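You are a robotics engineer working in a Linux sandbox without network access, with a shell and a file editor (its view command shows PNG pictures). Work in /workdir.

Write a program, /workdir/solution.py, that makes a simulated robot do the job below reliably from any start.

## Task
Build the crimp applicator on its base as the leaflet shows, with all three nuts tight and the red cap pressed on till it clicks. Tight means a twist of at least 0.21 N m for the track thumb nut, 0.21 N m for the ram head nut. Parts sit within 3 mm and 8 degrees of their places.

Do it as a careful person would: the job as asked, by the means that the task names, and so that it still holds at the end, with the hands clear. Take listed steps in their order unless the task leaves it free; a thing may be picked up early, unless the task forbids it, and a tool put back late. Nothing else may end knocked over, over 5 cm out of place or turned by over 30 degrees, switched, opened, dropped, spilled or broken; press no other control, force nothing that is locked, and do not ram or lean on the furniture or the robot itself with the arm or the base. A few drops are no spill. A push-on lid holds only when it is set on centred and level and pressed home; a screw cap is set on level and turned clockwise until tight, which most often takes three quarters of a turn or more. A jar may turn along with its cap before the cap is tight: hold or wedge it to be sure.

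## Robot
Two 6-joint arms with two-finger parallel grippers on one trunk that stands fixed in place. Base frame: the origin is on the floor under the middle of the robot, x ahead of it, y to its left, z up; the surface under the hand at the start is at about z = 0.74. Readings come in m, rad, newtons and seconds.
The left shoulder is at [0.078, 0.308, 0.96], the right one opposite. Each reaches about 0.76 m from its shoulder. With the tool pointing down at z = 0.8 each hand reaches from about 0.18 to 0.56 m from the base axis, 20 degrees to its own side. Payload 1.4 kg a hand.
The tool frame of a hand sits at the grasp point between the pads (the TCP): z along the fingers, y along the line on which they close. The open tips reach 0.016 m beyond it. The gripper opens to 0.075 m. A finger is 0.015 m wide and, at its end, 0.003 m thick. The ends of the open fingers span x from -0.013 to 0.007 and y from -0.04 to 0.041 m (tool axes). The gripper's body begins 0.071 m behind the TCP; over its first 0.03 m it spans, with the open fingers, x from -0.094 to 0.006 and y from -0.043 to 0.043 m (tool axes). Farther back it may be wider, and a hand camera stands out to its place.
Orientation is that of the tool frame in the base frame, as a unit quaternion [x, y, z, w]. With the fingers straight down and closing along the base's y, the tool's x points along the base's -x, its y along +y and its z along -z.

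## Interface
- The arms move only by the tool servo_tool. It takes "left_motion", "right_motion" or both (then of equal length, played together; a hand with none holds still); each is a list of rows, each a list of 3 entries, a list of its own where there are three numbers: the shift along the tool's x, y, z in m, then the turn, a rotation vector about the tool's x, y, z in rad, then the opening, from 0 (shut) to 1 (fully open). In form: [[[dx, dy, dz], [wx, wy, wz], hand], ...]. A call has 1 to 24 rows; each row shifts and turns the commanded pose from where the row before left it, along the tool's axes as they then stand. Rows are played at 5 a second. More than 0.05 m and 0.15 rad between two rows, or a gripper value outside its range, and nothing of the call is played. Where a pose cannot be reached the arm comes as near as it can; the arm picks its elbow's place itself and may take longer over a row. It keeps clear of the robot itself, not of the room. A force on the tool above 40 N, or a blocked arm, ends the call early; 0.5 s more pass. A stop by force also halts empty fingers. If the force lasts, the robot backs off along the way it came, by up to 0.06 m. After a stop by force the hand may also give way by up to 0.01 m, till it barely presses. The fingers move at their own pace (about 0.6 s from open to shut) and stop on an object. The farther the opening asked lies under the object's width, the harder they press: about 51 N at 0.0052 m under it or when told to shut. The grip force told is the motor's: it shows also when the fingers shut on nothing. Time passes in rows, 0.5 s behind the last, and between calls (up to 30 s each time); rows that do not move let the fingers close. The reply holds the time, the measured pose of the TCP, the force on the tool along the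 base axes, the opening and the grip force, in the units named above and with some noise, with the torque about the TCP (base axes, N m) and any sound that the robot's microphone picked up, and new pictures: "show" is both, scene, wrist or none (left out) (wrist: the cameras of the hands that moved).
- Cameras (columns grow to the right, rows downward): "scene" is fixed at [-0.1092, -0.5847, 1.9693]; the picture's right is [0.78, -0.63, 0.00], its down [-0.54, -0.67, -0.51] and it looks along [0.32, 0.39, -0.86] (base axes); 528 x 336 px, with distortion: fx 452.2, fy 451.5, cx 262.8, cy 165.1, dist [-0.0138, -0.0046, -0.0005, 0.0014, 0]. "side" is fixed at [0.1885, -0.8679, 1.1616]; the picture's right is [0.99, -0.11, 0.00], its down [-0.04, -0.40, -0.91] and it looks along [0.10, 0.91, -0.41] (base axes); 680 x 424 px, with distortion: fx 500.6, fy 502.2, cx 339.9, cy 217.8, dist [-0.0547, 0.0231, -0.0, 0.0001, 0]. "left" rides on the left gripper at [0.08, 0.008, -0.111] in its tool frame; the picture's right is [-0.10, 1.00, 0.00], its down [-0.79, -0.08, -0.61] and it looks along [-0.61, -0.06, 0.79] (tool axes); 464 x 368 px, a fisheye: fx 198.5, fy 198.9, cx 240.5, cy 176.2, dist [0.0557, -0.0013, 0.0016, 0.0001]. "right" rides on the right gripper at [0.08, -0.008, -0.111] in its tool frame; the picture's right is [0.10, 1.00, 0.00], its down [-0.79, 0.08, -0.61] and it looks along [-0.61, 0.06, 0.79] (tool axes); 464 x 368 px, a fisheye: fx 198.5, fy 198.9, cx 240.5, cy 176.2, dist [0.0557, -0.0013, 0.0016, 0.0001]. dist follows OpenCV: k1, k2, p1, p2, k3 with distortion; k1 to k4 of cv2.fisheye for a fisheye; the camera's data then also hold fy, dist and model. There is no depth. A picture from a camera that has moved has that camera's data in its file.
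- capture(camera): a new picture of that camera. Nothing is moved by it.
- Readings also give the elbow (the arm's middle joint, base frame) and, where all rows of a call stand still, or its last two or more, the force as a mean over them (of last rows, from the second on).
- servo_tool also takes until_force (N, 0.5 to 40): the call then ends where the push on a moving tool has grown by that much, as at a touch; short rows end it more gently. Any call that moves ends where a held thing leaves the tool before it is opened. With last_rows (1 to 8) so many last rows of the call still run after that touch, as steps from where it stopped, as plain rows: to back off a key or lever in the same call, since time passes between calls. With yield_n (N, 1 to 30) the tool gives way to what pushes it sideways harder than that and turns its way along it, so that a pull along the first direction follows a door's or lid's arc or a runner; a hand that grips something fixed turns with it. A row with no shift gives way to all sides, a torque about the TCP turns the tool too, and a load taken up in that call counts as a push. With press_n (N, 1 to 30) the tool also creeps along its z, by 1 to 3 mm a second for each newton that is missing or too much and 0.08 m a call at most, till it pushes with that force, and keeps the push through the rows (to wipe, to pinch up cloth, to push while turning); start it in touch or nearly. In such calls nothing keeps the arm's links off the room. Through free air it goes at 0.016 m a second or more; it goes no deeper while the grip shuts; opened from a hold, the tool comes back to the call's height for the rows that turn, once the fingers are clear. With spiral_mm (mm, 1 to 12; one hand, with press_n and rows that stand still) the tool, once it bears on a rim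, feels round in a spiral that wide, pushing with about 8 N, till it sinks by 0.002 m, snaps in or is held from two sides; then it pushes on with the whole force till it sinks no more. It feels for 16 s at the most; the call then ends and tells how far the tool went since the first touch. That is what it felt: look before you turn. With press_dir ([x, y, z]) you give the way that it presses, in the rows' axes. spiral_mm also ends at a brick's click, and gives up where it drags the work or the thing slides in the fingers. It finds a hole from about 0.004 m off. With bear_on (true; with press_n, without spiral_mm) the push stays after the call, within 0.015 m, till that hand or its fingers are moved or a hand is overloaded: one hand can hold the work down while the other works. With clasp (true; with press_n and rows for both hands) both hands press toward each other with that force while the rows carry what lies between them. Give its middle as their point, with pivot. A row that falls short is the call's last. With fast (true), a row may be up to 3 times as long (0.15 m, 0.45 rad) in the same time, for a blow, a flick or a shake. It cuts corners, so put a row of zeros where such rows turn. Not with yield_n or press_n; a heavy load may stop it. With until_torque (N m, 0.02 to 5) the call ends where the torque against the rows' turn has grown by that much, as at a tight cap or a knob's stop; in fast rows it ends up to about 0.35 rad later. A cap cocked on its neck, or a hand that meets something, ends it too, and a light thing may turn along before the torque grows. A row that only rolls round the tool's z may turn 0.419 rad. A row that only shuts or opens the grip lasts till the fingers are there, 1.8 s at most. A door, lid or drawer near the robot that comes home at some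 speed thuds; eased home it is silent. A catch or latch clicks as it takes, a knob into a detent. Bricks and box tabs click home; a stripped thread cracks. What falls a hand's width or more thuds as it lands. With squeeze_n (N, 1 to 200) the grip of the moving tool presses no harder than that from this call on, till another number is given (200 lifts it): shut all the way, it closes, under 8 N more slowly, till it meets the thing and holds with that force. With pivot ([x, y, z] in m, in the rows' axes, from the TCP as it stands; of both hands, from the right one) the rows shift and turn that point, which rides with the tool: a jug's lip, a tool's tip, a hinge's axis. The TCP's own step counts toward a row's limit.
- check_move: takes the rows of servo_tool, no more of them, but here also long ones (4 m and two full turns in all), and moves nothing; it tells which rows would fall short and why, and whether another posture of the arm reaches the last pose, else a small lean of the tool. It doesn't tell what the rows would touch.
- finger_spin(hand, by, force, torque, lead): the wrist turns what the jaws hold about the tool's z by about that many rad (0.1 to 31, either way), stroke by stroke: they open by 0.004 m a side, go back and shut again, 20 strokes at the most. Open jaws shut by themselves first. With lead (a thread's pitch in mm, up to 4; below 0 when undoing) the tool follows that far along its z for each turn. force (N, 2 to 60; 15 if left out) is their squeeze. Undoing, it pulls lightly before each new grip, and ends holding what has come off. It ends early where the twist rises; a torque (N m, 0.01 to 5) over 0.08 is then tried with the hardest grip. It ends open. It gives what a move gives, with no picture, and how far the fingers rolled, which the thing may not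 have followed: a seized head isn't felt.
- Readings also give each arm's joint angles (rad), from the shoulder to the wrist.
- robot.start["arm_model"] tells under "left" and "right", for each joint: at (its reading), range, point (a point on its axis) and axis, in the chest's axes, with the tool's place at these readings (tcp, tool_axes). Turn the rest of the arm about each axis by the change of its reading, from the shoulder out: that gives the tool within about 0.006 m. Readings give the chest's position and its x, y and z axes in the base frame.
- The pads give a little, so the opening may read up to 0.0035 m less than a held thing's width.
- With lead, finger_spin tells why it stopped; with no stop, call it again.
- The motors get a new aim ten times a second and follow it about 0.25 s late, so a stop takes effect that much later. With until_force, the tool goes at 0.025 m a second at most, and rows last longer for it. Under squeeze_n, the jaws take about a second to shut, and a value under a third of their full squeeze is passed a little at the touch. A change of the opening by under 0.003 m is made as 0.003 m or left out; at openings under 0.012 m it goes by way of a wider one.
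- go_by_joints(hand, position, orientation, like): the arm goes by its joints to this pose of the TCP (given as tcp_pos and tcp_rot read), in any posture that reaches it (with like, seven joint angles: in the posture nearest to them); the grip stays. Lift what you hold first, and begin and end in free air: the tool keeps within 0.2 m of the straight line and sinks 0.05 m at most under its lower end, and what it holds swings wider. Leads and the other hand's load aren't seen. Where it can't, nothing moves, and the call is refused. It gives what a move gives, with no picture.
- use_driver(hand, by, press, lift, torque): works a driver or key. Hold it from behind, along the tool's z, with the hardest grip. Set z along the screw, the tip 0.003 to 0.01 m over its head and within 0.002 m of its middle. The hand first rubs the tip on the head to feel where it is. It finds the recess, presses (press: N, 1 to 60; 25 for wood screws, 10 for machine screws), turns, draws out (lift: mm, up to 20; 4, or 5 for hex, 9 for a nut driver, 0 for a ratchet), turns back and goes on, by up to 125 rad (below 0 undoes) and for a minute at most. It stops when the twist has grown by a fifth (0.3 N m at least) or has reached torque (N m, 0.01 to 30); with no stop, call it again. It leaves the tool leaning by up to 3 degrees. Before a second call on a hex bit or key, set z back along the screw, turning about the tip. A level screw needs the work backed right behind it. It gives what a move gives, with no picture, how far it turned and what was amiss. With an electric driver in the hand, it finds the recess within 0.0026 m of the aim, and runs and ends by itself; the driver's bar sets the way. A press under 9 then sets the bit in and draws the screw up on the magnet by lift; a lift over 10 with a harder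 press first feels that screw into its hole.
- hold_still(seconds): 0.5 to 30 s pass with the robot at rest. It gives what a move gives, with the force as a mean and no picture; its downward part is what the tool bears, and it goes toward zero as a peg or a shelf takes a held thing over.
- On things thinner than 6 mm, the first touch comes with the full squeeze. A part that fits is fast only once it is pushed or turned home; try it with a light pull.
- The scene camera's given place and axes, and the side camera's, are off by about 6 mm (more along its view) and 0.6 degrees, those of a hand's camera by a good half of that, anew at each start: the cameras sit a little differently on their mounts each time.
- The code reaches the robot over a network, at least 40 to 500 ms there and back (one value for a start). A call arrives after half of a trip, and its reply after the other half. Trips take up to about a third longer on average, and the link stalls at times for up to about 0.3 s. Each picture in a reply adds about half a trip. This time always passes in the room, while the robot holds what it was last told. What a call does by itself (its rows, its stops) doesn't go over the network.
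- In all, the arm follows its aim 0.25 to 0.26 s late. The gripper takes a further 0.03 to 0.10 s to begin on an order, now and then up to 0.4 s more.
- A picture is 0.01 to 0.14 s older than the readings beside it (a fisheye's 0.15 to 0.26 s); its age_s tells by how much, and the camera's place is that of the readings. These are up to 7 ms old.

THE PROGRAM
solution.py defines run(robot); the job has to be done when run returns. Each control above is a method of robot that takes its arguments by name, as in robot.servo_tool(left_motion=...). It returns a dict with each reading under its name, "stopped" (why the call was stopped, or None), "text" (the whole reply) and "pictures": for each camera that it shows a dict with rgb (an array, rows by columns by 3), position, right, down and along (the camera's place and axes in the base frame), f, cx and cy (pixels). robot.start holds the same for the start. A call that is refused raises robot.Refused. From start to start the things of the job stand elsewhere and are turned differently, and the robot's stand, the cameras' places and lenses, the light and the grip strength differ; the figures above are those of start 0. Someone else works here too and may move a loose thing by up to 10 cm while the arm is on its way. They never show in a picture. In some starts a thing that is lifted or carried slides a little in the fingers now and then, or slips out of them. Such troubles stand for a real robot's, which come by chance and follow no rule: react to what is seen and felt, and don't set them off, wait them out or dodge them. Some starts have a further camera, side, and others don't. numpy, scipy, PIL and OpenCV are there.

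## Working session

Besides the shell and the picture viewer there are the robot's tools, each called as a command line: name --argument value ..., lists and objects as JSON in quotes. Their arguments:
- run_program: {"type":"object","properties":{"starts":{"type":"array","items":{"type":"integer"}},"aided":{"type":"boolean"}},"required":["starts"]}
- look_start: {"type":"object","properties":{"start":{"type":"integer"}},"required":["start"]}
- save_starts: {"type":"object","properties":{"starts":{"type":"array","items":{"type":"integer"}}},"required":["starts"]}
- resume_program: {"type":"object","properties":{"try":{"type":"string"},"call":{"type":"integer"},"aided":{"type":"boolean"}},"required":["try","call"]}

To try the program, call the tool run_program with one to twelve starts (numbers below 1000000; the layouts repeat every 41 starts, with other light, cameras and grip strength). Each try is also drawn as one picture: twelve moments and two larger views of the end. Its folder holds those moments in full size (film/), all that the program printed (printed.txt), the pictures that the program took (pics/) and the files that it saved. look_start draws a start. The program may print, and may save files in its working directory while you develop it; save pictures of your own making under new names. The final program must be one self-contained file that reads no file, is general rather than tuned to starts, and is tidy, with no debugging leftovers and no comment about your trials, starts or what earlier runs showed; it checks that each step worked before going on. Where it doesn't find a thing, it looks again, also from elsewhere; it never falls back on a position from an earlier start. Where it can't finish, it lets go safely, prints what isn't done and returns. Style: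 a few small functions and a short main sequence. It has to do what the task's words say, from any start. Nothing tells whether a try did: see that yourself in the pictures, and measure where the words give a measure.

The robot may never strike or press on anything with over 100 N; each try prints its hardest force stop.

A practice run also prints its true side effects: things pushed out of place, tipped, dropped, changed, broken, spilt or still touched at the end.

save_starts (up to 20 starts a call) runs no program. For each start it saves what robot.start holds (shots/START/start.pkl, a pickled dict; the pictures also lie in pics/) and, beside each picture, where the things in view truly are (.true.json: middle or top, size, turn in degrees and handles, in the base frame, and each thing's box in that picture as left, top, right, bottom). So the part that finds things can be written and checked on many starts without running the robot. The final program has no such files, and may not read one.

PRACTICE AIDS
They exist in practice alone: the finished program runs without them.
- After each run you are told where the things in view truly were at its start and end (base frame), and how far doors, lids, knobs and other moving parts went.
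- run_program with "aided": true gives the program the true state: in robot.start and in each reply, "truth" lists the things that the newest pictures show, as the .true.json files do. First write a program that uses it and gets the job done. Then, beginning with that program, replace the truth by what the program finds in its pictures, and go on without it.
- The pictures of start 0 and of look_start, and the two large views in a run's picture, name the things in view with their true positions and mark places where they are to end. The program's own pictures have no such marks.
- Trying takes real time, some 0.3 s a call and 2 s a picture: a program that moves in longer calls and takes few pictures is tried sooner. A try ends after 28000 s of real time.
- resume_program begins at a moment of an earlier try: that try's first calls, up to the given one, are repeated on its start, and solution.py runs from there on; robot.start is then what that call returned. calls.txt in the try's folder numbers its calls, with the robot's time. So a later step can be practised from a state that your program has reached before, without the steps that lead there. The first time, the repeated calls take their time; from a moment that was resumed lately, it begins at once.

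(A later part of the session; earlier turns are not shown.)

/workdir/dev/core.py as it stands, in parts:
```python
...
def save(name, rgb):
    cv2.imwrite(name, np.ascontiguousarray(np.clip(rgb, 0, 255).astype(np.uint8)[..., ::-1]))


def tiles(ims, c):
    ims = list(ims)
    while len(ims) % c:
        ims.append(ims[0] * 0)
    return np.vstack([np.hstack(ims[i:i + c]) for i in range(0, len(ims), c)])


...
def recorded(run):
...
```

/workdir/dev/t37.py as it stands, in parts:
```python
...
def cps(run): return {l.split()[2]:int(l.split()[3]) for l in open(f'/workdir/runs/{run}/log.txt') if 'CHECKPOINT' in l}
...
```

```bash
cd /workdir && cat src/h_finding.py src/j_looking.py
```

```text
# ---------------------------------------------------------------- finding the boards and the loose parts

SURVEY_ERROR = spread(1.2, 0.4)
CELL = np.array([1.6, 1.6, 3.0]) * MM
# Colours beside the boards', as logarithms of red to green, blue to green and green; and how far they stray.
SHADES = np.array([(1, -1, 0), (0, -1, 1), (0, 1, 0)], np.float32).T
TABLE_SHADE = np.array([-0.09, 0.07, -0.24])
COLOURS = {"gold": ((0.19, -0.8, -0.1), (0.1, 0.35, 0.8)), "orange": ((0.44, -0.48, -0.4), (0.15, 0.2, 0.7)),
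           "red": ((0.95, 0.05, -0.9), (0.35, 0.18, 0.7)), "black": ((0.02, 0, -1.1), (0.07, 0.07, 0.42)),
           "silver": ((-0.013, 0.04, 0), (0.03, 0.022, 0.55))}


def find_board(views, board, usual, others):
    low, high = usual[:2, 3] - 0.27, usual[:2, 3] + 0.27
    fits = [fit(board, guess, views, spread((8, 8, 0.1), (0.05, 0.05, 3)), others, WIDE, view_error=SURVEY_ERROR)
            for guess in patches(views, board, (1, 0, 0), low, high)[:3]]
    return max(fits, key=lambda found: found.support)


def floor_heights(bench, points):
    """How high over the table the boards, the base's plate or the applicator's broad tops are under these points."""
    heights = np.zeros(points.shape[:-1])
    for shape, at in bench.floor()[1:] + bench.applicator():
        local = carry(inverse(at), points)[..., :2]
        broad = [corners for corners in shape.corners if np.ptp(corners, axis=0)[:2].min() > 15 * MM]
        for low, high in ((corners.min(0), corners.max(0)) for corners in broad):
            top = at[2, 3] + high[2] - TABLE_Z
            over = ((local > low[:2]) & (local < high[:2])).all(-1) & ((points[..., 2] > TABLE_Z + top) | (top < 19 * MM))
            heights = np.maximum(heights, over * top)
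    return heights


class Evidence:
    """A view with, for each pixel, how far it sees and how like each of the colours it is."""

    def __init__(self, bench, view, screens):
        self.view, self.depths = view, view.depths(screens)
        shades = np.log(cv2.GaussianBlur(view.image, (0, 0), 0.7) + 3) @ SHADES
        shades -= self.colour_cast(bench, shades)
        likenesses = [np.exp(-0.5 * norm((shades - mean) / stray) ** 3) for mean, stray in COLOURS.values()]
        self.colours = np.rint(255 * np.dstack(likenesses)).astype(np.uint8)

    def colour_cast(self, bench, shades):
        spots = carry(bench.first_base, np.mgrid[-0.21:0.15:0.008, -0.44:0.44:0.008, 0:1].reshape(3, -1).T)
        heights = floor_heights(bench, spots)
        pixels, weights = self.weigh((spots + heights[:, None] * UP)[None])
        seen = (weights[0] > 0.2 * weights.max()) & (heights < 10 * MM)
        return np.median(sample(shades, pixels)[0][seen] - (heights[seen, None] == 0) * TABLE_SHADE, 0) if seen.any() else 0

    def weigh(self, points):
        pixels, distances = self.view.project(points), norm(points - self.view.eye)
        return pixels, (sample(self.depths, pixels) > distances) * np.minimum(0.3 / distances, 1.3) ** 3


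class Volume:
    """What the views agree on at each point of a box over the table: colours and level edges."""

    def __init__(self, bench, evidence, low, high, top=0.0):
        self.low, size = low, np.ceil((high - low) / CELL).astype(int)
        self.spots = low + np.moveaxis(np.indices((*size[:2], 1)), 0, -1)[:, :, 0] * CELL
        self.floor = TABLE_Z + floor_heights(bench, self.spots + top * UP)
        self.edges, colours = np.zeros(size, np.complex64), np.zeros((len(COLOURS), *size), np.uint8)
        for layer in range(size[2]):
            self.edges[..., layer], colours[..., layer] = self.layer(evidence, self.spots + layer * CELL * UP)
        self.colours = dict(zip(COLOURS, colours))

    def layer(self, evidence, points):
        edges, weights = np.zeros(points.shape[:2], np.complex64), np.full(points.shape[:2], 0.5, np.float32)
        colours = np.zeros((*points.shape[:2], len(COLOURS)), np.float32)
        for each in evidence:
            ends = np.maximum((each.view.eye - self.low + [[-0.3], [0.3]]) / CELL, 0).astype(int)
            window = slice(*ends[:, 0]), slice(*ends[:, 1])
            if points[window].size:
                pixels, weight = each.weigh(points[window])
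                weight, flat = cv2.erode(weight.astype(np.float32), np.ones((3, 3))), sample(each.view.image, pixels)
                slopes = (cv2.Sobel(flat, -1, 0, 1) + 1j * cv2.Sobel(flat, -1, 1, 0)) / 8
                strength = norm(slopes) + 1e-3
                edges[window] -= weight * (slopes ** 2).sum(-1) / (strength * (strength + 12))
                colours[window] += weight[..., None] * sample(each.colours, pixels)
                weights[window] += weight
        edges /= weights
        return edges - gaussian_filter(edges, 3), np.rint(np.moveaxis(colours, -1, 0) / weights)

    def read(self, values, points):
        index = 0
        for axis, (size, low, cell) in enumerate(zip(values.shape, self.low.tolist(), CELL.tolist())):
            index = index * size + np.clip(((points[..., axis] - low) / cell + 0.5).astype(np.int32), 0, size - 1)
        return values.take(index)

    def merits(self, look, poses):
        """How well each pose explains the pictures: the colour inside the part but not round it, and its edges."""
        merits = []
        for some in np.array_split(poses.astype(np.float32), 1 + len(poses) // 1000):
            ways = (some[:, 0, :3] - 1j * some[:, 1, :3]) @ look.tangents.T
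            edges = (self.read(self.edges, carry(some, look.edges)) * ways ** 2).real.mean(1)
            merits.append(self.read(self.colours[look.colour], carry(some, look.points)) @ look.signs / 255 + 1.5 * edges)
        return np.concatenate(merits)

    def dropped(self, look, poses):
        """The poses, lowered or raised till the part touches what is under it."""
        feet = carry(poses, look.feet)
        return raised(poses, (self.read(self.floor, feet) - feet[..., 2]).max(1))


@dataclass
class Look:
    """How a part shows from above, as points in its own frame."""
    colour: str
    points: np.ndarray  # just inside and just outside it
    signs: np.ndarray
    edges: np.ndarray
    tangents: np.ndarray
    feet: np.ndarray


@lru_cache(None)
def look_of(kind, way):
    """The look of a part that lies in one of its ways, or, with None, of what stands out of its holder."""
    shape, rng = kind.shape, np.random.default_rng(0)
    up = (UPRIGHT if way is None else kind.ways[way])[2, :3]
    bottom, sky = (shape.vertices @ up).min(), shape.bounds.mean(0) + up
    standing = way is None or kind.stands(way)
    low, high = (0.45 * shape.bounds[1, 2], 1) if standing else (bottom + 2 * MM, bottom + 45 * MM)
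    points = rng.uniform(shape.bounds[0] - 5 * MM, shape.bounds[1] + 5 * MM, (20000, 3))
    points = points[(points @ up > low) & (points @ up < high)]
    coloured = itertools.compress(shape.planes, shape.colours)
    depths = np.min([(points @ planes[:, :3].T + planes[:, 3]).max(1) for planes in coloured], 0)
    inside = points[(depths < -0.7 * MM) & (depths > -3 * MM)][:70]
    outside = points[(depths > 2 * MM) & (depths < 4.5 * MM) & ~hidden(sky, points, shape.planes)][:80]
    edges, tangents = shape.outline(sky)
    shown = ~hidden(sky, edges, shape.planes) & (np.abs(tangents @ up) < 0.7) & (edges @ up > low) & (edges @ up < high)
    shown = rng.permutation(np.flatnonzero(shown))[:70]
    feet = shape.probes[np.argsort(shape.probes @ up)[:len(shape.probes) // 2]]
    signs = np.r_[np.full(len(inside), 1 / len(inside)), np.full(len(outside), -1 / len(outside))]
    arrays = np.vstack([inside, outside]), signs, edges[shown], tangents[shown], feet[::1 + len(feet) // 60]
    return Look(shape.colours[0], *[array.astype(np.float32) for array in arrays])


def rough_poses(volume, kind, way, allowed, count):
    """The best level poses of a part that lies so, well apart from each other."""
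    look, lying = look_of(kind, way), kind.resting(np.zeros(3), kind.ways[way])
    stride, low, high = (1, 0.037, 0.08) if kind.stands(way) else (1 + int(kind.size / 0.035), -0.003, 0.033)
    heights = volume.low[2] + CELL[2] * np.arange(volume.edges.shape[2]) - volume.floor[..., None]
    inside = carry(lying, look.points[look.signs > 0])
    heart = inside[norm(inside - inside.mean(0)).argmin()] * [1, 1, 0]
    coloured = allowed & ((volume.colours[look.colour] > 90) & (heights > low) & (heights < high)).any(2)
    spots = volume.spots[::stride, ::stride][coloured[::stride, ::stride]]
    merits, poses = [], []
    for yaw in [0] if kind.is_round and abs(lying[2, 2]) > 0.9 else np.arange(0, 360, 22.5 / stride ** 0.8) * DEG:
        level = pose(spots) @ turn("z", yaw) @ pose(-heart) @ lying
        level = raised(level, volume.read(volume.floor, kind.centre(level)) - TABLE_Z)
        worths = volume.merits(look, level)
        best = np.argsort(-worths)[:800]
        poses.append(level[best])
        merits.append(worths[best])
    poses, chosen = np.vstack(poses)[np.argsort(-np.concatenate(merits))], []
    marks = kind.centre(poses) if kind.size < 0.07 else carry(poses, kind.shape.bounds).reshape(-1, 6) / 2
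    while len(poses) and len(chosen) < count:
        chosen.append(poses[0])
        apart = norm(marks - marks[0]) > 12 * MM
        poses, marks = poses[apart], marks[apart]
    return chosen


def polished(volume, kind, way, at):
    """The merit of the best pose round about, in which the part may also lean, and that pose."""
    look, rng, middle = look_of(kind, way), np.random.default_rng(0), pose(kind.shape.bounds.mean(0))
    across, brood, rounds, shrink = (3.5, 30, 8, 0.8) if kind is RAM else (2.5, 12, 5, 0.7)
    doubt = spread((across, across, 0), np.array([1, 1, 0.7]) * min(18, 1.0 / kind.size))
    steps = rng.normal(size=(42 * brood, 6)) * doubt
    for number in range(rounds):
        steps[30::3, 3:5] = 0
        leaning = nudged(nudged(at @ middle, steps * [1, 1, 1, 0, 0, 1]), steps * [0, 0, 0, 1, 1, 0])
        poses = volume.dropped(look, leaning @ inverse(middle))
        merits = volume.merits(look, poses)
        best = np.argsort(15 * kind.centre(poses)[:, 2] - merits)[:25]
        steps = np.tile(steps[best], (brood, 1))
        steps[25:] += rng.normal(size=steps[25:].shape) * doubt * 0.5 * shrink ** number
    return merits[best[0]], poses[best[0]]


def candidates(bench, evidence, volume, kind, allowed, count):
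    """Merits and poses in which the views may show a part of this kind."""
    found = [polished(volume, kind, way, at) for way in range(len(kind.ways))
             for at in rough_poses(volume, kind, way, allowed, count * (1 + (kind is RAM)))]
    home = bench.boards[1] @ HOMES[kind] if kind in HOMES else None
    if home is not None and volume.read(allowed, kind.centre(home)):
        corners = carry(home, kind.shape.vertices)
        tall = Volume(bench, evidence, corners.min(0) - 15 * MM, corners.max(0) + 15 * MM)
        about = nudged(home, np.random.default_rng(0).normal(size=(200, 6)) * spread((1.5, 1.5, 0.5), 0.5))
        found.append((tall.merits(look_of(kind, None), about).max() + 0.15, home))
    return found


def hypotheses(bench, views, parts, radius, count, top=0.0):
    """Merits, kinds and poses for the parts, within the radius of where they were thought to be, on tops so high at most."""
    screens = bench.applicator() + [(HOLDERS, bench.boards[1])] + bench.lying(parts)
    evidence = [Evidence(bench, view, screens) for view in views]
    centres, margin = np.array([part.centre for part in parts]), radius + max(part.kind.size for part in parts) / 2 + 8 * MM
    height = 0.084 if any(part.kind.stands(-1) for part in parts) else 0.054
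    table = bench.first_base[:3, 3] + [(-0.29, -0.64, 0), (0.2, 0.62, height + top)]
    volume = Volume(bench, evidence, *np.clip([centres.min(0) - margin - UP, centres.max(0) + margin + UP], *table), top)
    local, found = carry(inverse(bench.first_base), volume.spots), []
    for kind in dict.fromkeys(part.kind for part in parts):
        ways = np.min([norm((volume.spots - part.centre)[..., :2]) for part in parts if part.kind is kind], 0)
        allowed = (ways < radius + kind.size / 8) & (local[..., 0] > -0.258) & (local[..., 0] < 0.165) & (local[..., 1] > -0.53)
        for merit, at in candidates(bench, evidence, volume, kind, allowed, count):
            others = [thing for thing in screens if thing[0] is not HOLDERS or not bench.at_home(kind, at)]
            if merit > 0.25 and not any(clash((kind.shape, at), thing, bool(top) or thing[0] is BASE) for thing in others):
                found.append((merit, kind, at))
    return sorted(found, key=lambda each: -each[0])


def clash(first, second, may_stack=False):
    """Whether much of one thing would be inside the other, or just over or under it."""
    lifts = (0,) if may_stack else (-7, 0, 7)
    for (shape, at), (other, other_at) in ((first, second), (second, first)):
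        points = carry(at, shape.filling)
        depths = [other.distances(carry(inverse(other_at), points + lift * MM * UP)) for lift in lifts]
        if np.mean(np.min(depths, 0) < -0.5 * MM) > 0.25:
            return True
    return False


def locate(bench, views, parts, radius):
    """Gives the parts the places that together explain the views best, and their merits; 0 where there is none."""
    found = hypotheses(bench, views, parts, radius, 5) if parts else []
    for part in parts:
        part.merit = 0
    if not found:
        return
    _, kinds, poses = zip(*found)
    rows = [[each is kind for each in kinds] for kind in set(kinds)]
    limits = [sum(part.kind is kind for part in parts) for kind in set(kinds)]
    for i, j in itertools.combinations(range(len(found)), 2):
        near = norm(kinds[i].centre(poses[i]) - kinds[j].centre(poses[j])) < (kinds[i].size + kinds[j].size) / 2
        if near and clash((kinds[i].shape, poses[i]), (kinds[j].shape, poses[j])):
            rows.append(np.isin(np.arange(len(found)), (i, j)))
            limits.append(1)
    worths = np.array([merit ** 2 * kind.size ** 0.5 * 0.65 ** bench.times_missed(kind, at) for merit, kind, at in found])
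    choice = milp(-worths, integrality=np.ones(len(found)), bounds=(0, 1), constraints=(np.array(rows, float), 0, limits))
    for merit, kind, at in itertools.compress(found, choice.x > 0.5):
        unplaced = [part for part in parts if part.kind is kind and not part.merit]
        part = min(unplaced, key=lambda part: norm(part.centre - kind.centre(at)))
        part.at, part.merit = at, merit
        part.rivals = [(worth, there) for worth, other, there in found
                       if other is kind and there is not at and norm(kind.centre(there) - part.centre) < kind.size / 2][:5]


# ---------------------------------------------------------------- taking a closer look

WELL_SEEN = 110  # so many edge points two close views show of the smallest part


@lru_cache(None)
def lookouts(sign):
    """Many poses of the hand over the table, from which to choose where to look from."""
< truncated lines 260-261 >
...(low, high, (200000, 6)).T
    hands = shift(x, y, z) @ turn("z", yaw) @ turn("y", pitch) @ turn("x", roll) @ FINGERS_DOWN
    hands = hands[joint_room(backward(sign, hands)) > 0.1]
    rooms = [clearance(hand_with_camera(75), batch, [(TABLE, shift(z=TABLE_Z)), (TRUNK, np.eye(4))], 0.03)
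             for batch in np.array_split(hands, 40)]
    return hands[np.concatenate(rooms) >= 0.03]


def vantage(arm, bench, target, eyes=(), without=None, size=15 * MM):
    """A posture from which the camera sees the target from near by, and from another side than the given eyes."""
    hands, other = lookouts(arm.sign), bench.other(arm)
    wrists, other_wrist = (poses[..., 1, :] @ inverse(WRIST_TO_TCP)[:, 3] for poses in (hands, other.hand))
    rays = target - hands[:, :3] @ arm.mount[:, 3]
    ahead = np.sum(unit(rays) * (hands[:, :3, :3] @ arm.mount[:3, 2]), 1)
    costs = norm(rays) / 0.03 + 3 * (1 - ahead) + 3 * norm(hands[:, :3, 3] - arm.hand[:3, 3])
    costs += 0.3 * (3 - np.sum(hands[:, :3, :3] * arm.hand[:3, :3], (1, 2))) + 8 * np.maximum(unit(rays)[:, 2] + 0.5, 0)
    costs += arm.wariness(hands) + sum(6 * np.cos(angle_between(rays, target - eye)) ** 2 for eye in eyes)
    order = np.flatnonzero((ahead > 0.6) & (arm.sign * (other_wrist - wrists) > 0.12))
    order = order[np.argsort(costs[order])]
    compass = np.array([(0, 0, 0), (1, 0, 0), (-1, 0, 0), (0, 1, 0), (0, -1, 0)])
    points, frame = target + size * (0.8 * compass + 0.5 * norm(compass)[:, None] * UP), target + (size + 10 * MM) * compass
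    obstacles, screens = bench.obstacles(arm), placed_planes(bench.things(without) + other.body()[:1])
    found = []
    for batch in np.split(order[:6000], range(150, min(len(order), 6000), 150)):
        batch = batch[arm.would_see(hands[batch], frame).all(1)]
        for things in (obstacles[-3:], obstacles[:-3]):
            batch = batch[clearance(hand_with_camera(75), hands[batch], things, 0.028) >= 0.028]
        found += [(costs[i] + 10 * hidden(target - rays[i], points, screens).mean(), i) for i in batch]
        if len(found) > 60 or (found and len(batch) and min(found)[0] <= costs[batch[-1]]):
            break
    for _, i in sorted(found):
        if arm.leeway(hands[i]) > 0.02:
            return arm.joints_for(hands[i])
    raise Trouble(f"the {arm.side} camera can't get a view")


def look_at(arm, bench, target, eyes=(), without=None, size=15 * MM):
    arm.travel(vantage(arm, bench, target, eyes, without, size), bench.obstacles(arm), OPENING)
    return arm.look()


def survey_postures(arm, bench, count, views):
    """Postures high over this arm's half of the table, from which the camera best sees what the views have not."""
    xs, ys = np.meshgrid(np.arange(-0.24, 0.16, 0.022), np.arange(-0.03, 0.5 if views else 0.46, 0.022))
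    points = carry(bench.first_base, np.c_[xs.ravel(), -arm.sign * ys.ravel(), np.full(xs.size, 0.012)])
    screens = placed_planes([thing for thing in bench.things()[3:] if np.ptp(thing[0].bounds, axis=0)[2] > 0.03])
    hands = lookouts(arm.sign)
    cameras = hands @ arm.mount
    keep = (cameras[:, 2, 2] < -0.7) & (cameras[:, 2, 3] < TABLE_Z + 0.27) & (arm.sign * hands[:, 1, 3] < 0.03)
    keep[keep] = carry(hands[keep], hand_with_camera(75).vertices)[..., 2].min(1) > TABLE_Z + 0.135
    hands = bench.dice.permutation(hands[keep])[:400]
    hands = hands[clearance(hand_with_camera(75), hands, bench.obstacles(arm), 0.02) >= 0.02]
    hands = hands[arm.leeway(hands) > 0.03]
    hands = np.concatenate([[view.at @ inverse(arm.mount) for view in views], hands]) if views else hands
    eyes = (hands @ arm.mount)[:, :3, 3]
    shown = np.array([arm.would_see(hand[None], points)[0] & ~hidden(eye, points, screens, -4 * MM)
                      for hand, eye in zip(hands, eyes)])
    worth = shown * np.minimum((0.2 / norm(points - eyes[:, None])) ** 3, 0.5)
    unseen, chosen = np.ones(len(points)), []
    for number in range(len(views) + count):
        chosen.append(number if number < len(views) else (worth @ unseen ** 2).argmax())
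        unseen *= 1 - worth[chosen[-1]]
        worth = worth * np.minimum(norm(eyes - eyes[chosen[-1]]) / 0.1, 1)[:, None] if number >= len(views) else worth
    return shortest_tour(arm.joints, list(arm.joints_for(hands[chosen[len(views):]])))


def look_round(bench, arm, count, views):
    """Adds pictures of this arm's half of the table to the views."""
    bench.call_on(arm)
    for number, joints in enumerate(survey_postures(arm, bench, count, views)):
        arm.travel(joints, bench.obstacles(arm) + [(CLUTTER, bench.first_base)] * (number > 0), OPENING)
        views.append(arm.look())


def survey(bench):
    """Finds the boards and all loose parts afresh, and looks again for those that are not clearly seen."""
    sides = [], []
    for side, board in enumerate((LEFT_BOARD, RACK)):
        look_round(bench, bench.arms[side], 7, sides[side])
        found = find_board(sides[side], board, bench.boards[side], bench.applicator())
        note("board", found.support, mmdeg(gap(found.at, bench.boards[side])))
        bench.boards[side] = found.at if found.support > 0.15 else bench.boards[side]
    tall = [part for part in bench.loose if part.kind in (GUARD, WIRE_CRIMPER, INSULATION_CRIMPER)]
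    for part in bench.loose:
        part.at, part.merit = bench.boards[1] @ HOMES[part.kind] if part in tall else part.at, 0
    locate(bench, sum(sides, []), tall, 0.02)
    locate(bench, sum(sides, []), [part for part in bench.loose if part.merit < 0.4], 0.34)
    note_parts(bench)
    doubtful = [part for part in bench.loose if part.merit < 0.45 or bench.times_missed(part.kind, part.at)]
    if doubtful:
        for side in (1, 0):
            look_round(bench, bench.arms[side], 4, sides[side])
        locate(bench, sum(sides, []), doubtful, 0.6)
        note_parts(bench, doubtful)
    for part in bench.loose:
        misses = sum(kind is part.kind for kind, _ in bench.misses)
        if part.fell is not None and part.merit < 0.75 and (misses % 2 == 0 or not part.merit):
            part.at, part.merit, part.rivals = part.fell, 0.3, ()
    bench.stale = False


def levelled(bench, kind, at):
    """The nearest pose in which the part lies in one of its ways on the table, a board or the base's plate."""
    ups = products(kind.ways, kind.alike)[:, 2, :3] @ at[:3, :3].T
    up, middle = ups[ups[:, 2].argmax()], pose(kind.centre(at))
    flat = nudged(middle, np.r_[0, 0, 0, unit(np.cross(up, UP)) * angle_between(up, UP)]) @ inverse(middle) @ at
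    return raised(flat, TABLE_Z + floor_heights(bench, kind.centre(flat)[None])[0] - kind.lowest(flat))


def is_sunk(bench, part, at):
    """Whether the part would cut into what is under it or beside it in this pose, other than its own pins or slot."""
    points = carry(at, part.shape.filling)
    things = [] if bench.at_home(part.kind, at) else [(HOLDERS, bench.boards[1])] + bench.applicator()
    cuts = np.mean(points[:, 2] < TABLE_Z + floor_heights(bench, points) - 2.5 * MM) > 0.06
    return (cuts or clearance(part.shape, at[None], things)[0] < -3.5 * MM) and not bench.steps_under(part.kind, at)


def readings(bench, part, views, guess, merit):
    """Fits of the part that start from the guess, level and leaning: their worth, merit, fit and whether it is level."""
    kind, flat = part.kind, levelled(bench, part.kind, guess)
    over = (kind.centre(guess) - kind.centre(flat))[2] * (norm(gap(flat, guess)[3:]) < 8 * DEG)
    if bench.at_home(kind, guess):
        starts = [(guess, guess, spread((2, 2, 0.5), 1.5), True)]
    else:
        starts = [(flat, raised(flat, np.clip(over, -3 * MM, 3 * MM)), spread((3, 3, 0.5), (0.4, 0.4, 8)), True),
                  (guess, guess, spread(3, 8), False)]
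    for at, start, doubt, level in starts:
        found = fit(kind.shape, at, views, doubt, bench.things(part), WIDE, start, SURVEY_ERROR)
        sunk = is_sunk(bench, part, found.at)
        found.likeness *= not (sunk and part.is_perched)
        likelihood = 0.6 if sunk else 1 if level or part.is_perched else 0.87
        if kind is CAP and found.at[2, 2] < -0.7:  # with its hole up it has all the edges of an upright one, and more
            likelihood *= 1.07
        yield likelihood * found.merit * min(found.count / WELL_SEEN, 1) + 0.4 * merit, merit, found, level


def level_poses(bench, kind, centre):
    """The part's poses when it lies in any of its ways on what is under the centre."""
    spot = np.r_[centre[:2], TABLE_Z + floor_heights(bench, centre[None])[0]]
    turns = [ROUND[:1 if kind.is_round and abs(way[2, 2]) > 0.9 else None] @ way for way in kind.ways]
    return list(kind.resting(spot, np.vstack(turns)))


def caught_poses(bench, part):
    """The part's poses, straight and aslant, on the pins or in the slot over which it is."""
    kind, lean, poses = part.kind, min(12, 0.8 / part.kind.size) * DEG, []
    slants = [UPRIGHT] + [way @ turn("x", steps * lean) @ way.T for steps in (1, 2, 3, 4) for way in ROUND[::3]]
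    turns = products(slants, turn("z", heading(bench.base) + lean * np.array([0] if kind.is_round else [-1, 0, 1])))
    for step in bench.steps_under(kind, part.at, 0.025):
        for height in np.arange(step.place[2], step.entry + 4, 5.6):
            poses += list(kind.resting(np.r_[kind.centre(bench.base @ step.seat)[:2], TABLE_Z + height * MM], turns))
    if kind is RAM:  # it may also have toppled, with its foot still on the tower
        feet = bench.base @ shift(np.array([16, 32]) * MM, TOWER[1] * MM, (TOWER_TOP + 10) * MM)
        poses += list(products(feet, turn("z", np.arange(-30, 31, 6) * DEG), inverse(ON_FACE)))
    return poses


def scanned(bench, part, views, poses):
    """The few among the poses, each shifted round about, whose edges lie best on those of the views."""
    choices, shifts = [], np.mgrid[-9:10, -9:10, -2.8:2.9:1.4].reshape(3, -1).T * MM
    for at in poses:
        scores, centre = np.zeros(len(shifts)), part.kind.centre(at)
        for view in views:
            points, tangents = (each[::1 + len(each) // 70] for each in view.visible(part.shape, at, bench.things(part)))
            if len(points) > 10:
                steps = view.project(centre + shifts) - view.project(centre)
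                scores += view.alignment(carry(at, points), tangents @ at[:3, :3].T, steps) * min(len(points) / 30, 1)
        choices.append((scores.max(), pose(shifts[scores.argmax()]) @ at))
    return [at for _, at in sorted(choices, key=lambda choice: -choice[0])[:5]]


def first_guesses(bench, part, views):
    """Merits and poses from which to start fitting the part."""
    kind, known = part.kind, [(0.8 * merit, at) for merit, at in [(part.merit, part.at), *part.rivals]]
    radius, top = (PERCH_RADIUS, RAM_STUD_TOP * MM) if part.is_perched else (max(20 * MM, kind.size / 3), 0)
    found = [(merit, at) for merit, _, at in hypotheses(bench, views, [part], radius, 2, top)[:5]]
    if part.is_perched:
        for poses in (caught_poses(bench, part), level_poses(bench, kind, part.centre)):
            for at in scanned(bench, part, views, poses):
                near_by = [merit for merit, other in found if norm(kind.centre(other) - kind.centre(at)) < kind.size / 3]
                known.append((max([0.25, *near_by]), at))
    return found + known


def recognise(bench, part, views):
    """The fit that the close views bear out best among the part's ways to lie, and whether it is level in that one."""
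    kind, rng = part.kind, np.random.default_rng(0)
    choices = [each for merit, guess in first_guesses(bench, part, views)
               for each in readings(bench, part, views, guess, merit)]
    for number in range(11):
        _, merit, found, _ = max(choices, key=lambda choice: choice[0])
        if found.likeness < 0.7 and not bench.at_home(kind, found.at):
            middle, step = pose(kind.centre(found.at)), rng.normal(size=6) * spread(2, min(12, 0.8 / kind.size))
            guesses = [nudged(middle, step) @ inverse(middle) @ found.at]
            for guess in guesses if number else scanned(bench, part, views, level_poses(bench, kind, middle[:3, 3])):
                choices += readings(bench, part, views, guess, merit)
    _, merit, found, _ = max(choices, key=lambda choice: choice[0])
    middle = pose(kind.shape.bounds.mean(0))
    choices += readings(bench, part, views, found.at @ middle @ HALVES[1] @ inverse(middle), merit)  # end for end
    note("  choices", len(choices), [(round(float(c[0]), 2), round(float(c[2].support), 2), round(float(c[2].likeness), 2), "L" if c[3] else "f", int(np.arccos(np.clip(c[2].at[2, 2], -1, 1)) / DEG)) for c in sorted(choices, key=lambda c: -c[0])[:4]])
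    return max(choices, key=lambda choice: choice[0])[2:]


def close_error(kind, across):
    """How far off a close view may be; the smaller the part, the less its size tells of its distance."""
    return spread((across, across, 0.07 / kind.size), across / 3)


def seen_again(bench, part, view):
    """The fit of an examined part in the view of the hand that is about to touch it."""
    doubt = spread((2, 2, 1), (0.3, 0.3, 2)) if part.level else spread((2, 2, 1.2), 2.5)
    steps = swayed(part.at, pose(part.centre), doubt)
    found = best_fit(part.shape, part.at, [view], steps, bench.things(part), 6, close_error(part.kind, 0.3))
    if found.likeness < 0.5:
        wider = best_fit(part.shape, part.at, [view], 1.6 * steps, bench.things(part), 20, close_error(part.kind, 0.3))
        found = wider if wider.merit > 1.15 * found.merit else found
    note("  hover", round(found.support, 2), "like %.2f" % found.likeness, found.count, mmdeg(gap(found.at, part.at)))
    show(view, part.shape, found.at)
    return found


def examine(bench, part, attempt):
    """Looks at the part from near by and from two sides, to learn just how it lies."""
    arm, views = bench.arms[int(part.centre[1] < bench.base[1, 3])], []
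    bench.call_on(arm)
    for _ in range(2 + part.is_perched):
        views.append(look_at(arm, bench, part.centre, [view.eye for view in views], part, min(part.kind.size / 2, 0.045)))
    found, level = recognise(bench, part, views)
    moved = min(norm(part.kind.centre(found.at) - part.kind.centre(at)) for _, at in [(0, part.at), *part.rivals])
    note("  examined", part.kind.name, "%.2f" % found.support, "like %.2f" % found.likeness, found.count, "moved %.1f" % (moved / MM), level, truth_note(bench, arm, part.kind, found.at))
    for view in views:
        show(view, part.shape, found.at)
    if found.likeness * min(found.count / WELL_SEEN, 1) < max(0.5 - 0.02 * attempt, 0.4):
        bench.misses.append((part.kind, part.centre))
        raise Surprise(f"the {part.kind.name} is not where it was")
    part.at = raised(found.at, max(TABLE_Z - part.kind.lowest(found.at), 0))
    part.level, part.sure, part.rivals = level, found.likeness > 0.58, ()
    if moved > 12 * MM and not attempt:
        raise Surprise(f"the {part.kind.name} has moved")
```

```bash
cd /workdir && sed -n 18p runs/061_start218/log.txt | cut -c1-900; cat dev/t77.py | head -50; sed -n 70,140p dev/devtools.py; cat dev/t37.py | head -30
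```

```text
 263 parts pivot bush 0.83 [43,241] t0 | wire anvil 0.86 [-38,-239] t0 | insulation anvil 0.73 [-131,-408] t9 | feed lever 1.05 [7,306] t0 | track spacer 1.04 [-128,227] t2 | track spacer 1.02 [-69,185] t0 | red cap 1.08 [97,80] t0 | feed track 0.99 [-186,331] t1 | strip guide 0.95 [-76,336] t0 | drag washer 1.06 [-77,259] t0 | drag washer 0.90 [-110,145] t26 | thumb nut 1.01 [-26,241] t5 | thumb nut 0.95 [0,408] t0 | ram 0.74 [-51,-188] t84 | wire crimper 0.73 [43,-285] t0 | insulation crimper 0.73 [42,-355] t0 | wire dial 0.94 [-184,-167] t3 | insulation dial 1.08 [-119,-251] t2 | guard 0.94 [-87,-345] t0 | head nut 0.84 [-186,-335] t6
from t37 import *
for name in ('058_start162','055_start102','058_start154'):
    b=restore(Rb,f'/workdir/runs/{name}/cp_2.pkl'); ds=after(name,2,2)
    part=next(p for p in b.loose if p.kind is LEVER)
    f,l=recognise(b,part,[as_view(d) for d in ds])
    t=[t for d in ds for t in d['truth'] if t['name']=='feed lever'][0]
    print(name, np.degrees(np.arctan2(f.at[1,1],f.at[0,1]))-t['yaw'])
    state = pickle.load(open(path, "rb")) if isinstance(path, str) else path
    robot = Counted(robot, state["calls"])
    robot.pics = state.get("pics") or {s: pickle.load(open("/workdir/shots/37/start.pkl", "rb"))["pictures"][s] for s in ("left", "right")}
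    arms = []
    for d in state["arms"]:
        a = Arm.__new__(Arm); a.heard = ""; a.trail, a.setbacks, a.errand, a.adrift = [], [], np.eye(4), 9; a.__dict__.update(d, robot=robot, load=None, reply=robot.start); arms.append(a)
        pic = robot.pics[a.side]
        a.sight = View(dict(pic, rgb=np.zeros(pic.get("shape", pic["rgb"].shape), np.uint8)), a.told_mount)
    bench = Bench(arms, state["first_base"])
    kinds = {s.kind.name: s.kind for s in STEPS}
    bench.base, bench.boards, bench.stale = state["base"], state["boards"], state.get("stale", False)
    bench.loose = [Part(kinds[n], at, *(rest or [1.0])) for n, at, *rest in state["loose"]]
    bench.seated = [STEPS[i] for i in state["seated"]]
    return bench


def note_parts(bench, parts=None):
    note("parts", " | ".join("%s %.2f %s t%.0f" % (p.kind.name, p.merit, str((carry(inverse(bench.first_base), p.centre)[:2] / MM).round().astype(int).tolist()).replace(" ", ""),
                                                    np.arccos(np.clip(p.at[2, 2], -1, 1)) / DEG) for p in parts or bench.loose))


def truth_note(bench, arm, kind, at):
    same = [t for t in getattr(arm, "truth", None) or [] if kind.name.split()[-1] in t["name"] and kind.name.split()[0] in t["name"]]
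    if not same:
        return ""
    t = min(same, key=lambda t: norm(np.array(t["centre"]) - kind.centre(at)))
    return "TRUTH d %s tilt %s/%.0f" % (((kind.centre(at) - t["centre"]) / MM).round(1), t.get("tilt"), np.arccos(np.clip(at[2, 2], -1, 1)) / DEG)


def mmdeg(step):
    return np.r_[step[:3] / MM, step[3:] / DEG]


IMS = []


def show(view, shape, at, more=(), half=None):
    half = half or max(0.03, 0.6 * norm(np.ptp(shape.bounds, axis=0)))
    IMS.append(closeup(view, carry(at, shape.bounds.mean(0)), half, [(shape, at), *more], 240))
    if "runs" in os.getcwd():
        save("sheet%d.png" % ((len(IMS) - 1) // 24), tiles(IMS[(len(IMS) - 1) // 24 * 24:], 6))


def record(arm, reply):
    arm.truth = reply.get("truth")
    if "runs" in os.getcwd() and hasattr(arm.robot, "calls"):
        picture = dict(reply["pictures"][arm.side])
        picture["rgb"] = cv2.imencode(".png", picture["rgb"])[1]
        with open("views.pkl", "ab") as f:
            pickle.dump(dict(call=arm.robot.calls, side=arm.side, picture=picture, at=arm.hand @ arm.mount, hand=arm.hand, width=arm.width, truth=reply.get("truth"),
                             load=arm.load and (arm.load.kind.name, arm.load.in_hand)), f)


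def recorded(run):
    out = []
    with open(f"/workdir/runs/{run}/views.pkl", "rb") as f:
        while True:
            try:
                d = pickle.load(f)
            except EOFError:
                return out
            d["picture"]["rgb"] = cv2.imdecode(d["picture"]["rgb"], 1)
            out.append(d)


def as_view(d):
    return View(d["picture"], d["at"], [(hand_shape(round(d["width"] / MM)), d["hand"])])


def held_truth(arm, base):
    truth, kind = getattr(arm, "truth", None) or [], arm.load.kind
import sys; sys.path.insert(0,'/workdir/dev')
import core
from core import *
class Rb: start=pickle.load(open('/workdir/shots/37/start.pkl','rb')); Refused=Exception
def cps(run): return {l.split()[2]:int(l.split()[3]) for l in open(f'/workdir/runs/{run}/log.txt') if 'CHECKPOINT' in l}
def after(run,k,n):
    c=cps(run)[str(k)]; return [d for d in recorded(run) if d['call']>c][:n]
if __name__=='__main__':
    run='045_start26'; bench=restore(Rb,f'runs/{run}/cp_18.pkl'); part=bench.loose[0]
    R=after(run,18,17); views=[as_view(d) for d in R[:2]]
    t=time.time(); f,level=recognise(bench,part,views); print(time.time()-t,f.support,f.likeness,level,carry(inverse(bench.base),part.kind.centre(f.at)))
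    ims=[closeup(v,part.kind.centre(f.at),0.03,[(part.shape,f.at)],300) for v in views]
    locate(bench,[as_view(d) for d in R[3:]],[part],0.34); note_parts(bench)
    part.at,part.level=f.at,level
    try: plan(bench,part,STEPS[19])
    except Trouble as e: print(e)
    save('v/a.png',np.hstack(ims))
    for run,k in (('045_start30',2),('045_start33',1)):
        bench=restore(Rb,f'runs/{run}/cp_{k}.pkl'); step=STEPS[k+1]; part=[p for p in bench.loose if p.kind is step.kind][0]
        views=[as_view(d) for d in after(run,k,2)]
        f,level=recognise(bench,part,views); part.at,part.level=f.at,level
        t=time.time(); plan(bench,part,step); print(time.time()-t)
```

```bash
cd /workdir && cat src/d_vision.py | sed -n 1,203p
```

```text
# ---------------------------------------------------------------- pictures and edge fitting

VIEW_ERROR = spread(0.3, 0.1)
PIXEL_ERROR = 0.6
MEDIUM, WIDE = (4, 3, 3, 2, 2, 1.5, 1.5, 1.5), (7, 6, 5, 4, 3, 3, 2, 2, 1.5, 1.5, 1.5)


def sample(image, pixels):
    flat = pixels.astype(np.float32).reshape(len(pixels), -1, 2)
    return cv2.remap(image, flat, None, cv2.INTER_LINEAR).reshape(pixels.shape[:-1] + image.shape[2:])


def camera_pose(picture):
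    u, _, v = np.linalg.svd(np.array([picture["right"], picture["down"], picture["along"]], float).T)
    return pose(picture["position"], u @ v)


class View:
    """A fisheye picture, the camera's pose, and the things that ride in front of it."""

    def __init__(self, picture, at, riders=()):
        self.image = cv2.GaussianBlur(picture["rgb"].astype(np.float32), (0, 0), 0.6)
        self.focal, self.centre = np.array([picture["f"], picture["fy"]]), np.array([picture["cx"], picture["cy"]])
        self.lens = np.r_[np.ravel(picture["dist"])[::-1], 1]
        self.at, self.riders = at, list(riders)

    @property
    def eye(self):
        return self.at[:3, 3]

    def moved(self, at, riders=()):
        view = copy.copy(self)
        view.at, view.riders = at, list(riders)
        return view

    def project(self, points):
        local = (points - self.eye) @ self.at[:3, :3]
        radius = np.hypot(local[..., 0], local[..., 1]) + 1e-12
        angle = np.arctan2(radius, local[..., 2])
        return local[..., :2] * (angle * np.polyval(self.lens, angle ** 2) / radius)[..., None] * self.focal + self.centre

    def rays(self, pixels):
        offsets, angles = (pixels - self.centre) / self.focal, np.linspace(0, 1.6, 200)
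        angle = np.interp(norm(offsets), angles * np.polyval(self.lens, angles ** 2), angles)[..., None]
        return np.concatenate([unit(offsets) * np.sin(angle), np.cos(angle)], -1) @ self.at[:3, :3].T

    def depths(self, things):
        """For each pixel, how far it is to the nearest of the things or riders; 0 outside the picture."""
        pixels = np.dstack(np.meshgrid(*[np.arange(0.5, size, 2) for size in self.image.shape[1::-1]]))
        rays, depths = self.rays(pixels), self.within(pixels) * np.float32(1)
        for shape, at in [*things, *self.riders]:
            for planes, corners in zip(shape.planes @ inverse(at), shape.corners):
                ways = unit(carry(at, corners) - self.eye)
                middle = unit(ways.mean(0))
                some = rays @ middle > (ways @ middle).min() - 0.02
                entries = ray_entries(self.eye, self.eye + rays[some], planes[None], -1.5 * MM)[0]
                depths[some] = np.minimum(depths[some], entries)
        return cv2.erode(cv2.resize(depths, None, fx=2, fy=2, interpolation=cv2.INTER_NEAREST), np.ones((3, 3)))

    def within(self, pixels, rim=4):
        size = np.array(self.image.shape[1::-1]) - 1
        return (norm(pixels - self.centre) < 1.1 * self.focal[0] - rim) & ((pixels > rim) & (pixels < size - rim)).all(-1)

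    def visible(self, shape, at, others=()):
        """The shape's edge points and tangents that this view shows, in the shape's frame."""
        points, tangents = shape.outline(carry(inverse(at), self.eye))
        placed = carry(at, points)
        shown = self.within(self.project(placed))
        shown &= np.abs(np.sum(tangents @ at[:3, :3].T * unit(placed - self.eye), 1)) < 0.95
        shown[shown] = ~hidden(self.eye, placed[shown], placed_planes([(shape, at)]))
        others = [thing for thing in others if self.may_hide(thing, shape, at)]
        riders = [thing for thing in self.riders if thing[0] is not shape]
        for things, slack in ((others, 0.25 * MM), (riders, -0.4 * MM)):
            shown[shown] = ~hidden(self.eye, placed[shown], placed_planes(things), slack)
        return points[shown], tangents[shown]

    def may_hide(self, thing, shape, at):
        rays = [carry(place, each.bounds.mean(0)) - self.eye for each, place in (thing, (shape, at))]
        radii = [norm(np.ptp(each.bounds, axis=0)) / 2 for each in (thing[0], shape)]
        return angle_between(*rays) < np.arcsin(np.minimum(radii / norm(np.array(rays)), 1)).sum()

    def edge_frames(self, points, tangents):
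        pixels = self.project(points)
        along = unit(self.project(points + 1e-4 * tangents) - pixels)
        return pixels, along, np.c_[-along[:, 1], along[:, 0]]

    def match(self, points, tangents, reach):
        """For each edge point: its pixel, normal, the way to the picture's edge along it, and a weight."""
        pixels, along, normals = self.edge_frames(points, tangents)
        offsets = np.arange(-np.ceil(2 * reach) - 2, np.ceil(2 * reach) + 2.1) / 2
        grid = (pixels[:, None, None] + offsets[:, None, None] * normals[:, None, None]
                + np.array([-1.0, 0, 1])[:, None] * along[:, None, None])
        profile = sample(self.image, grid).mean(2)
        slope, offsets = norm(profile[:, 2:] - profile[:, :-2]) / np.sqrt(3), offsets[1:-1]
        inner = slope[:, 1:-1]
        merit = ((inner >= slope[:, 2:]) & (inner > slope[:, :-2])) * np.minimum(inner, 12 + 0.2 * inner)
        merit = merit * np.exp(-0.5 * (offsets[1:-1] / (0.7 * reach)) ** 2)
        rows, best = np.arange(len(points)), merit.argmax(1) + 1
        before, peak, after = slope[rows, best - 1], slope[rows, best], slope[rows, best + 1]
        found = merit.max(1) > 0
        ways = found * (offsets[best] + 0.25 * (before - after) / np.minimum(before - 2 * peak + after, -1e-6))
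        return pixels, normals, ways, found * peak ** 2 / (peak ** 2 + 36) / (1 + (ways / (0.25 * reach)) ** 2)

    def agreement(self, points, tangents):
        """For each edge point: from -1 to 1, how well the picture's shades run along the edge, however faint."""
        pixels, along, normals = self.edge_frames(points, tangents)
        steps = np.array([-1.0, 0, 1])[:, None]
        grid = pixels[:, None, None] + steps[:, None] * normals[:, None, None] + steps * along[:, None, None]
        patch = sample(self.image, grid)
        across, lengthwise = (norm(np.diff(side[:, ::2], axis=1).mean((1, 2))) for side in (patch, patch.swapaxes(1, 2)))
        slope = np.hypot(across, lengthwise) + 1e-6
        return (across ** 2 - lengthwise ** 2) / (slope * (slope + 3.5))

    def pull(self, points, tangents, origin, reach):
        """The normal equations for nudging edge points onto the picture's edges, and their weights."""
        pixels, normals, ways, weights = self.match(points, tangents, reach)
        moved = self.project(points + 1e-5 * np.eye(3)[:, None]) - pixels
        rates = np.sum(moved * normals, -1).T / 1e-5
        rates = np.c_[rates, np.cross(points - origin, rates)]
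        weighted = rates.T * weights / PIXEL_ERROR ** 2
        return weighted @ rates, weighted @ ways, weights

    @cached_property
    def gradient(self):
        grey = cv2.GaussianBlur(self.image, (0, 0), 1.0).mean(2)
        return np.dstack([cv2.Sobel(grey, -1, 1, 0), cv2.Sobel(grey, -1, 0, 1)]) / 8

    def alignment(self, points, tangents, steps):
        """For each step across the picture: how well the edge points, moved by it, lie along the picture's edges."""
        pixels, along, normals = self.edge_frames(points, tangents)
        slopes = sample(self.gradient, pixels[:, None] + steps)
        across, lengthwise = (np.abs(slopes @ way[:, :, None].astype(np.float32))[..., 0] for way in (normals, along))
        return ((across - lengthwise) / (np.hypot(across, lengthwise) + 3)).mean(0)

    def slid(self, shape, at, radius, others=(), twists=(-2, 0, 2)):
        """The pose, slid and turned across the picture to where its edges agree best."""
        points, tangents = self.visible(shape, at, others)
        if len(points) < 10:
            return at
        points, tangents = points[::1 + len(points) // 250], tangents[::1 + len(points) // 250]
        centre = carry(at, points.mean(0))
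        steps = np.stack(np.meshgrid(*[np.arange(-radius, radius + 1.0)] * 2), -1).reshape(-1, 2)
        rates = (self.project(centre + 1e-4 * np.eye(3)) - self.project(centre)).T / 1e-4
        choices = []
        for twist in twists:
            turned = nudged(pose(centre), np.r_[0, 0, 0, unit(centre - self.eye) * twist * DEG]) @ pose(-centre) @ at
            scores = self.alignment(carry(turned, points), tangents @ turned[:3, :3].T, steps)
            choices.append((scores.max(), pose(np.linalg.pinv(rates) @ steps[scores.argmax()]) @ turned))
        return max(choices, key=lambda choice: choice[0])[1]


@dataclass
class Fit:
    at: np.ndarray
    information: np.ndarray
    support: float   # how sharply the pictures show the edges in their places, from 0 to 1
    likeness: float  # how well the edges run as those of the pictures do, up to 1
    count: int

    @property
    def merit(self):
        return self.support + self.likeness


def fit(shape, guess, views, doubt, others=(), reaches=MEDIUM, start=None, view_error=VIEW_ERROR):
    """The pose that puts the shape's edges on those of the pictures; each camera may be a little off."""
    prior = np.diag(doubt ** -2.0) if doubt.ndim == 1 else doubt
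    at = guess if start is None else start
    seen_at, edges = [at] * len(views), [None] * len(views)
    for number, reach in enumerate(reaches):
        total, pull, parts, weights = np.zeros((6, 6)), prior @ gap(guess, at), {}, [np.zeros(0)]
        for i, view in enumerate(views):
            if number % 3 == 0:
                edges[i] = view.visible(shape, seen_at[i], others)
            points, tangents = edges[i]
            if len(points) > 3:
                stiffness, force, weight = view.pull(carry(seen_at[i], points), tangents @ seen_at[i][:3, :3].T,
                                                     seen_at[i][:3, 3], reach)
                steps = swayed(at, view.at, view_error)
                error = steps @ steps.T
                give, apart = inverse(np.eye(6) + stiffness @ error), gap(seen_at[i], at)
                total += give @ stiffness
                pull += give @ (force + stiffness @ apart)
                parts[i] = error @ give, stiffness, force + stiffness @ apart
                weights.append(weight)
        step = np.linalg.solve(total + prior, pull)
        at = nudged(at, step)
        seen_at = [nudged(at, parts[i][0] @ (parts[i][2] - parts[i][1] @ step)) if i in parts else at
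                   for i in range(len(views))]
    weights = np.concatenate(weights)
    likeness = sum(views[i].agreement(carry(seen_at[i], edges[i][0]), edges[i][1] @ seen_at[i][:3, :3].T).sum()
                   for i in parts)
    return Fit(at, total, *np.array([weights.sum(), likeness]) / max(len(weights), 1), len(weights))


def best_fit(shape, guess, views, steps, others, tries=6, view_error=VIEW_ERROR):
    """The best of several fits that start round about the guess, which may be off by the given steps."""
    prior, starts = inverse(steps @ steps.T), np.random.default_rng(0).normal(size=(tries, 6)) @ steps.T
    starts[0] = 0
    fits = [fit(shape, guess, views, prior, others, MEDIUM, nudged(guess, start), view_error) for start in starts]
    return max(fits, key=lambda found: found.support - 0.004 * gap(found.at, guess) @ prior @ gap(found.at, guess))
```

```bash
cd /workdir/dev && cat > t80.py <<'EOF'
from t37 import *
run='061_start218'; c=cps(run)
ds=[d for d in recorded(run) if c['6']<d['call']<=c['7']]
print([(d['call'],d['side'],d['load'] and d['load'][0]) for d in ds])
save('/workdir/v/a.png',tiles([d['picture']['rgb'] for d in ds],3))
EOF
OMP_NUM_THREADS=1 python t80.py
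```

```text
[(286, 'left', None), (289, 'left', None), (293, 'left', None), (297, 'left', 'feed track'), (301, 'left', 'feed track'), (307, 'left', None)]
```

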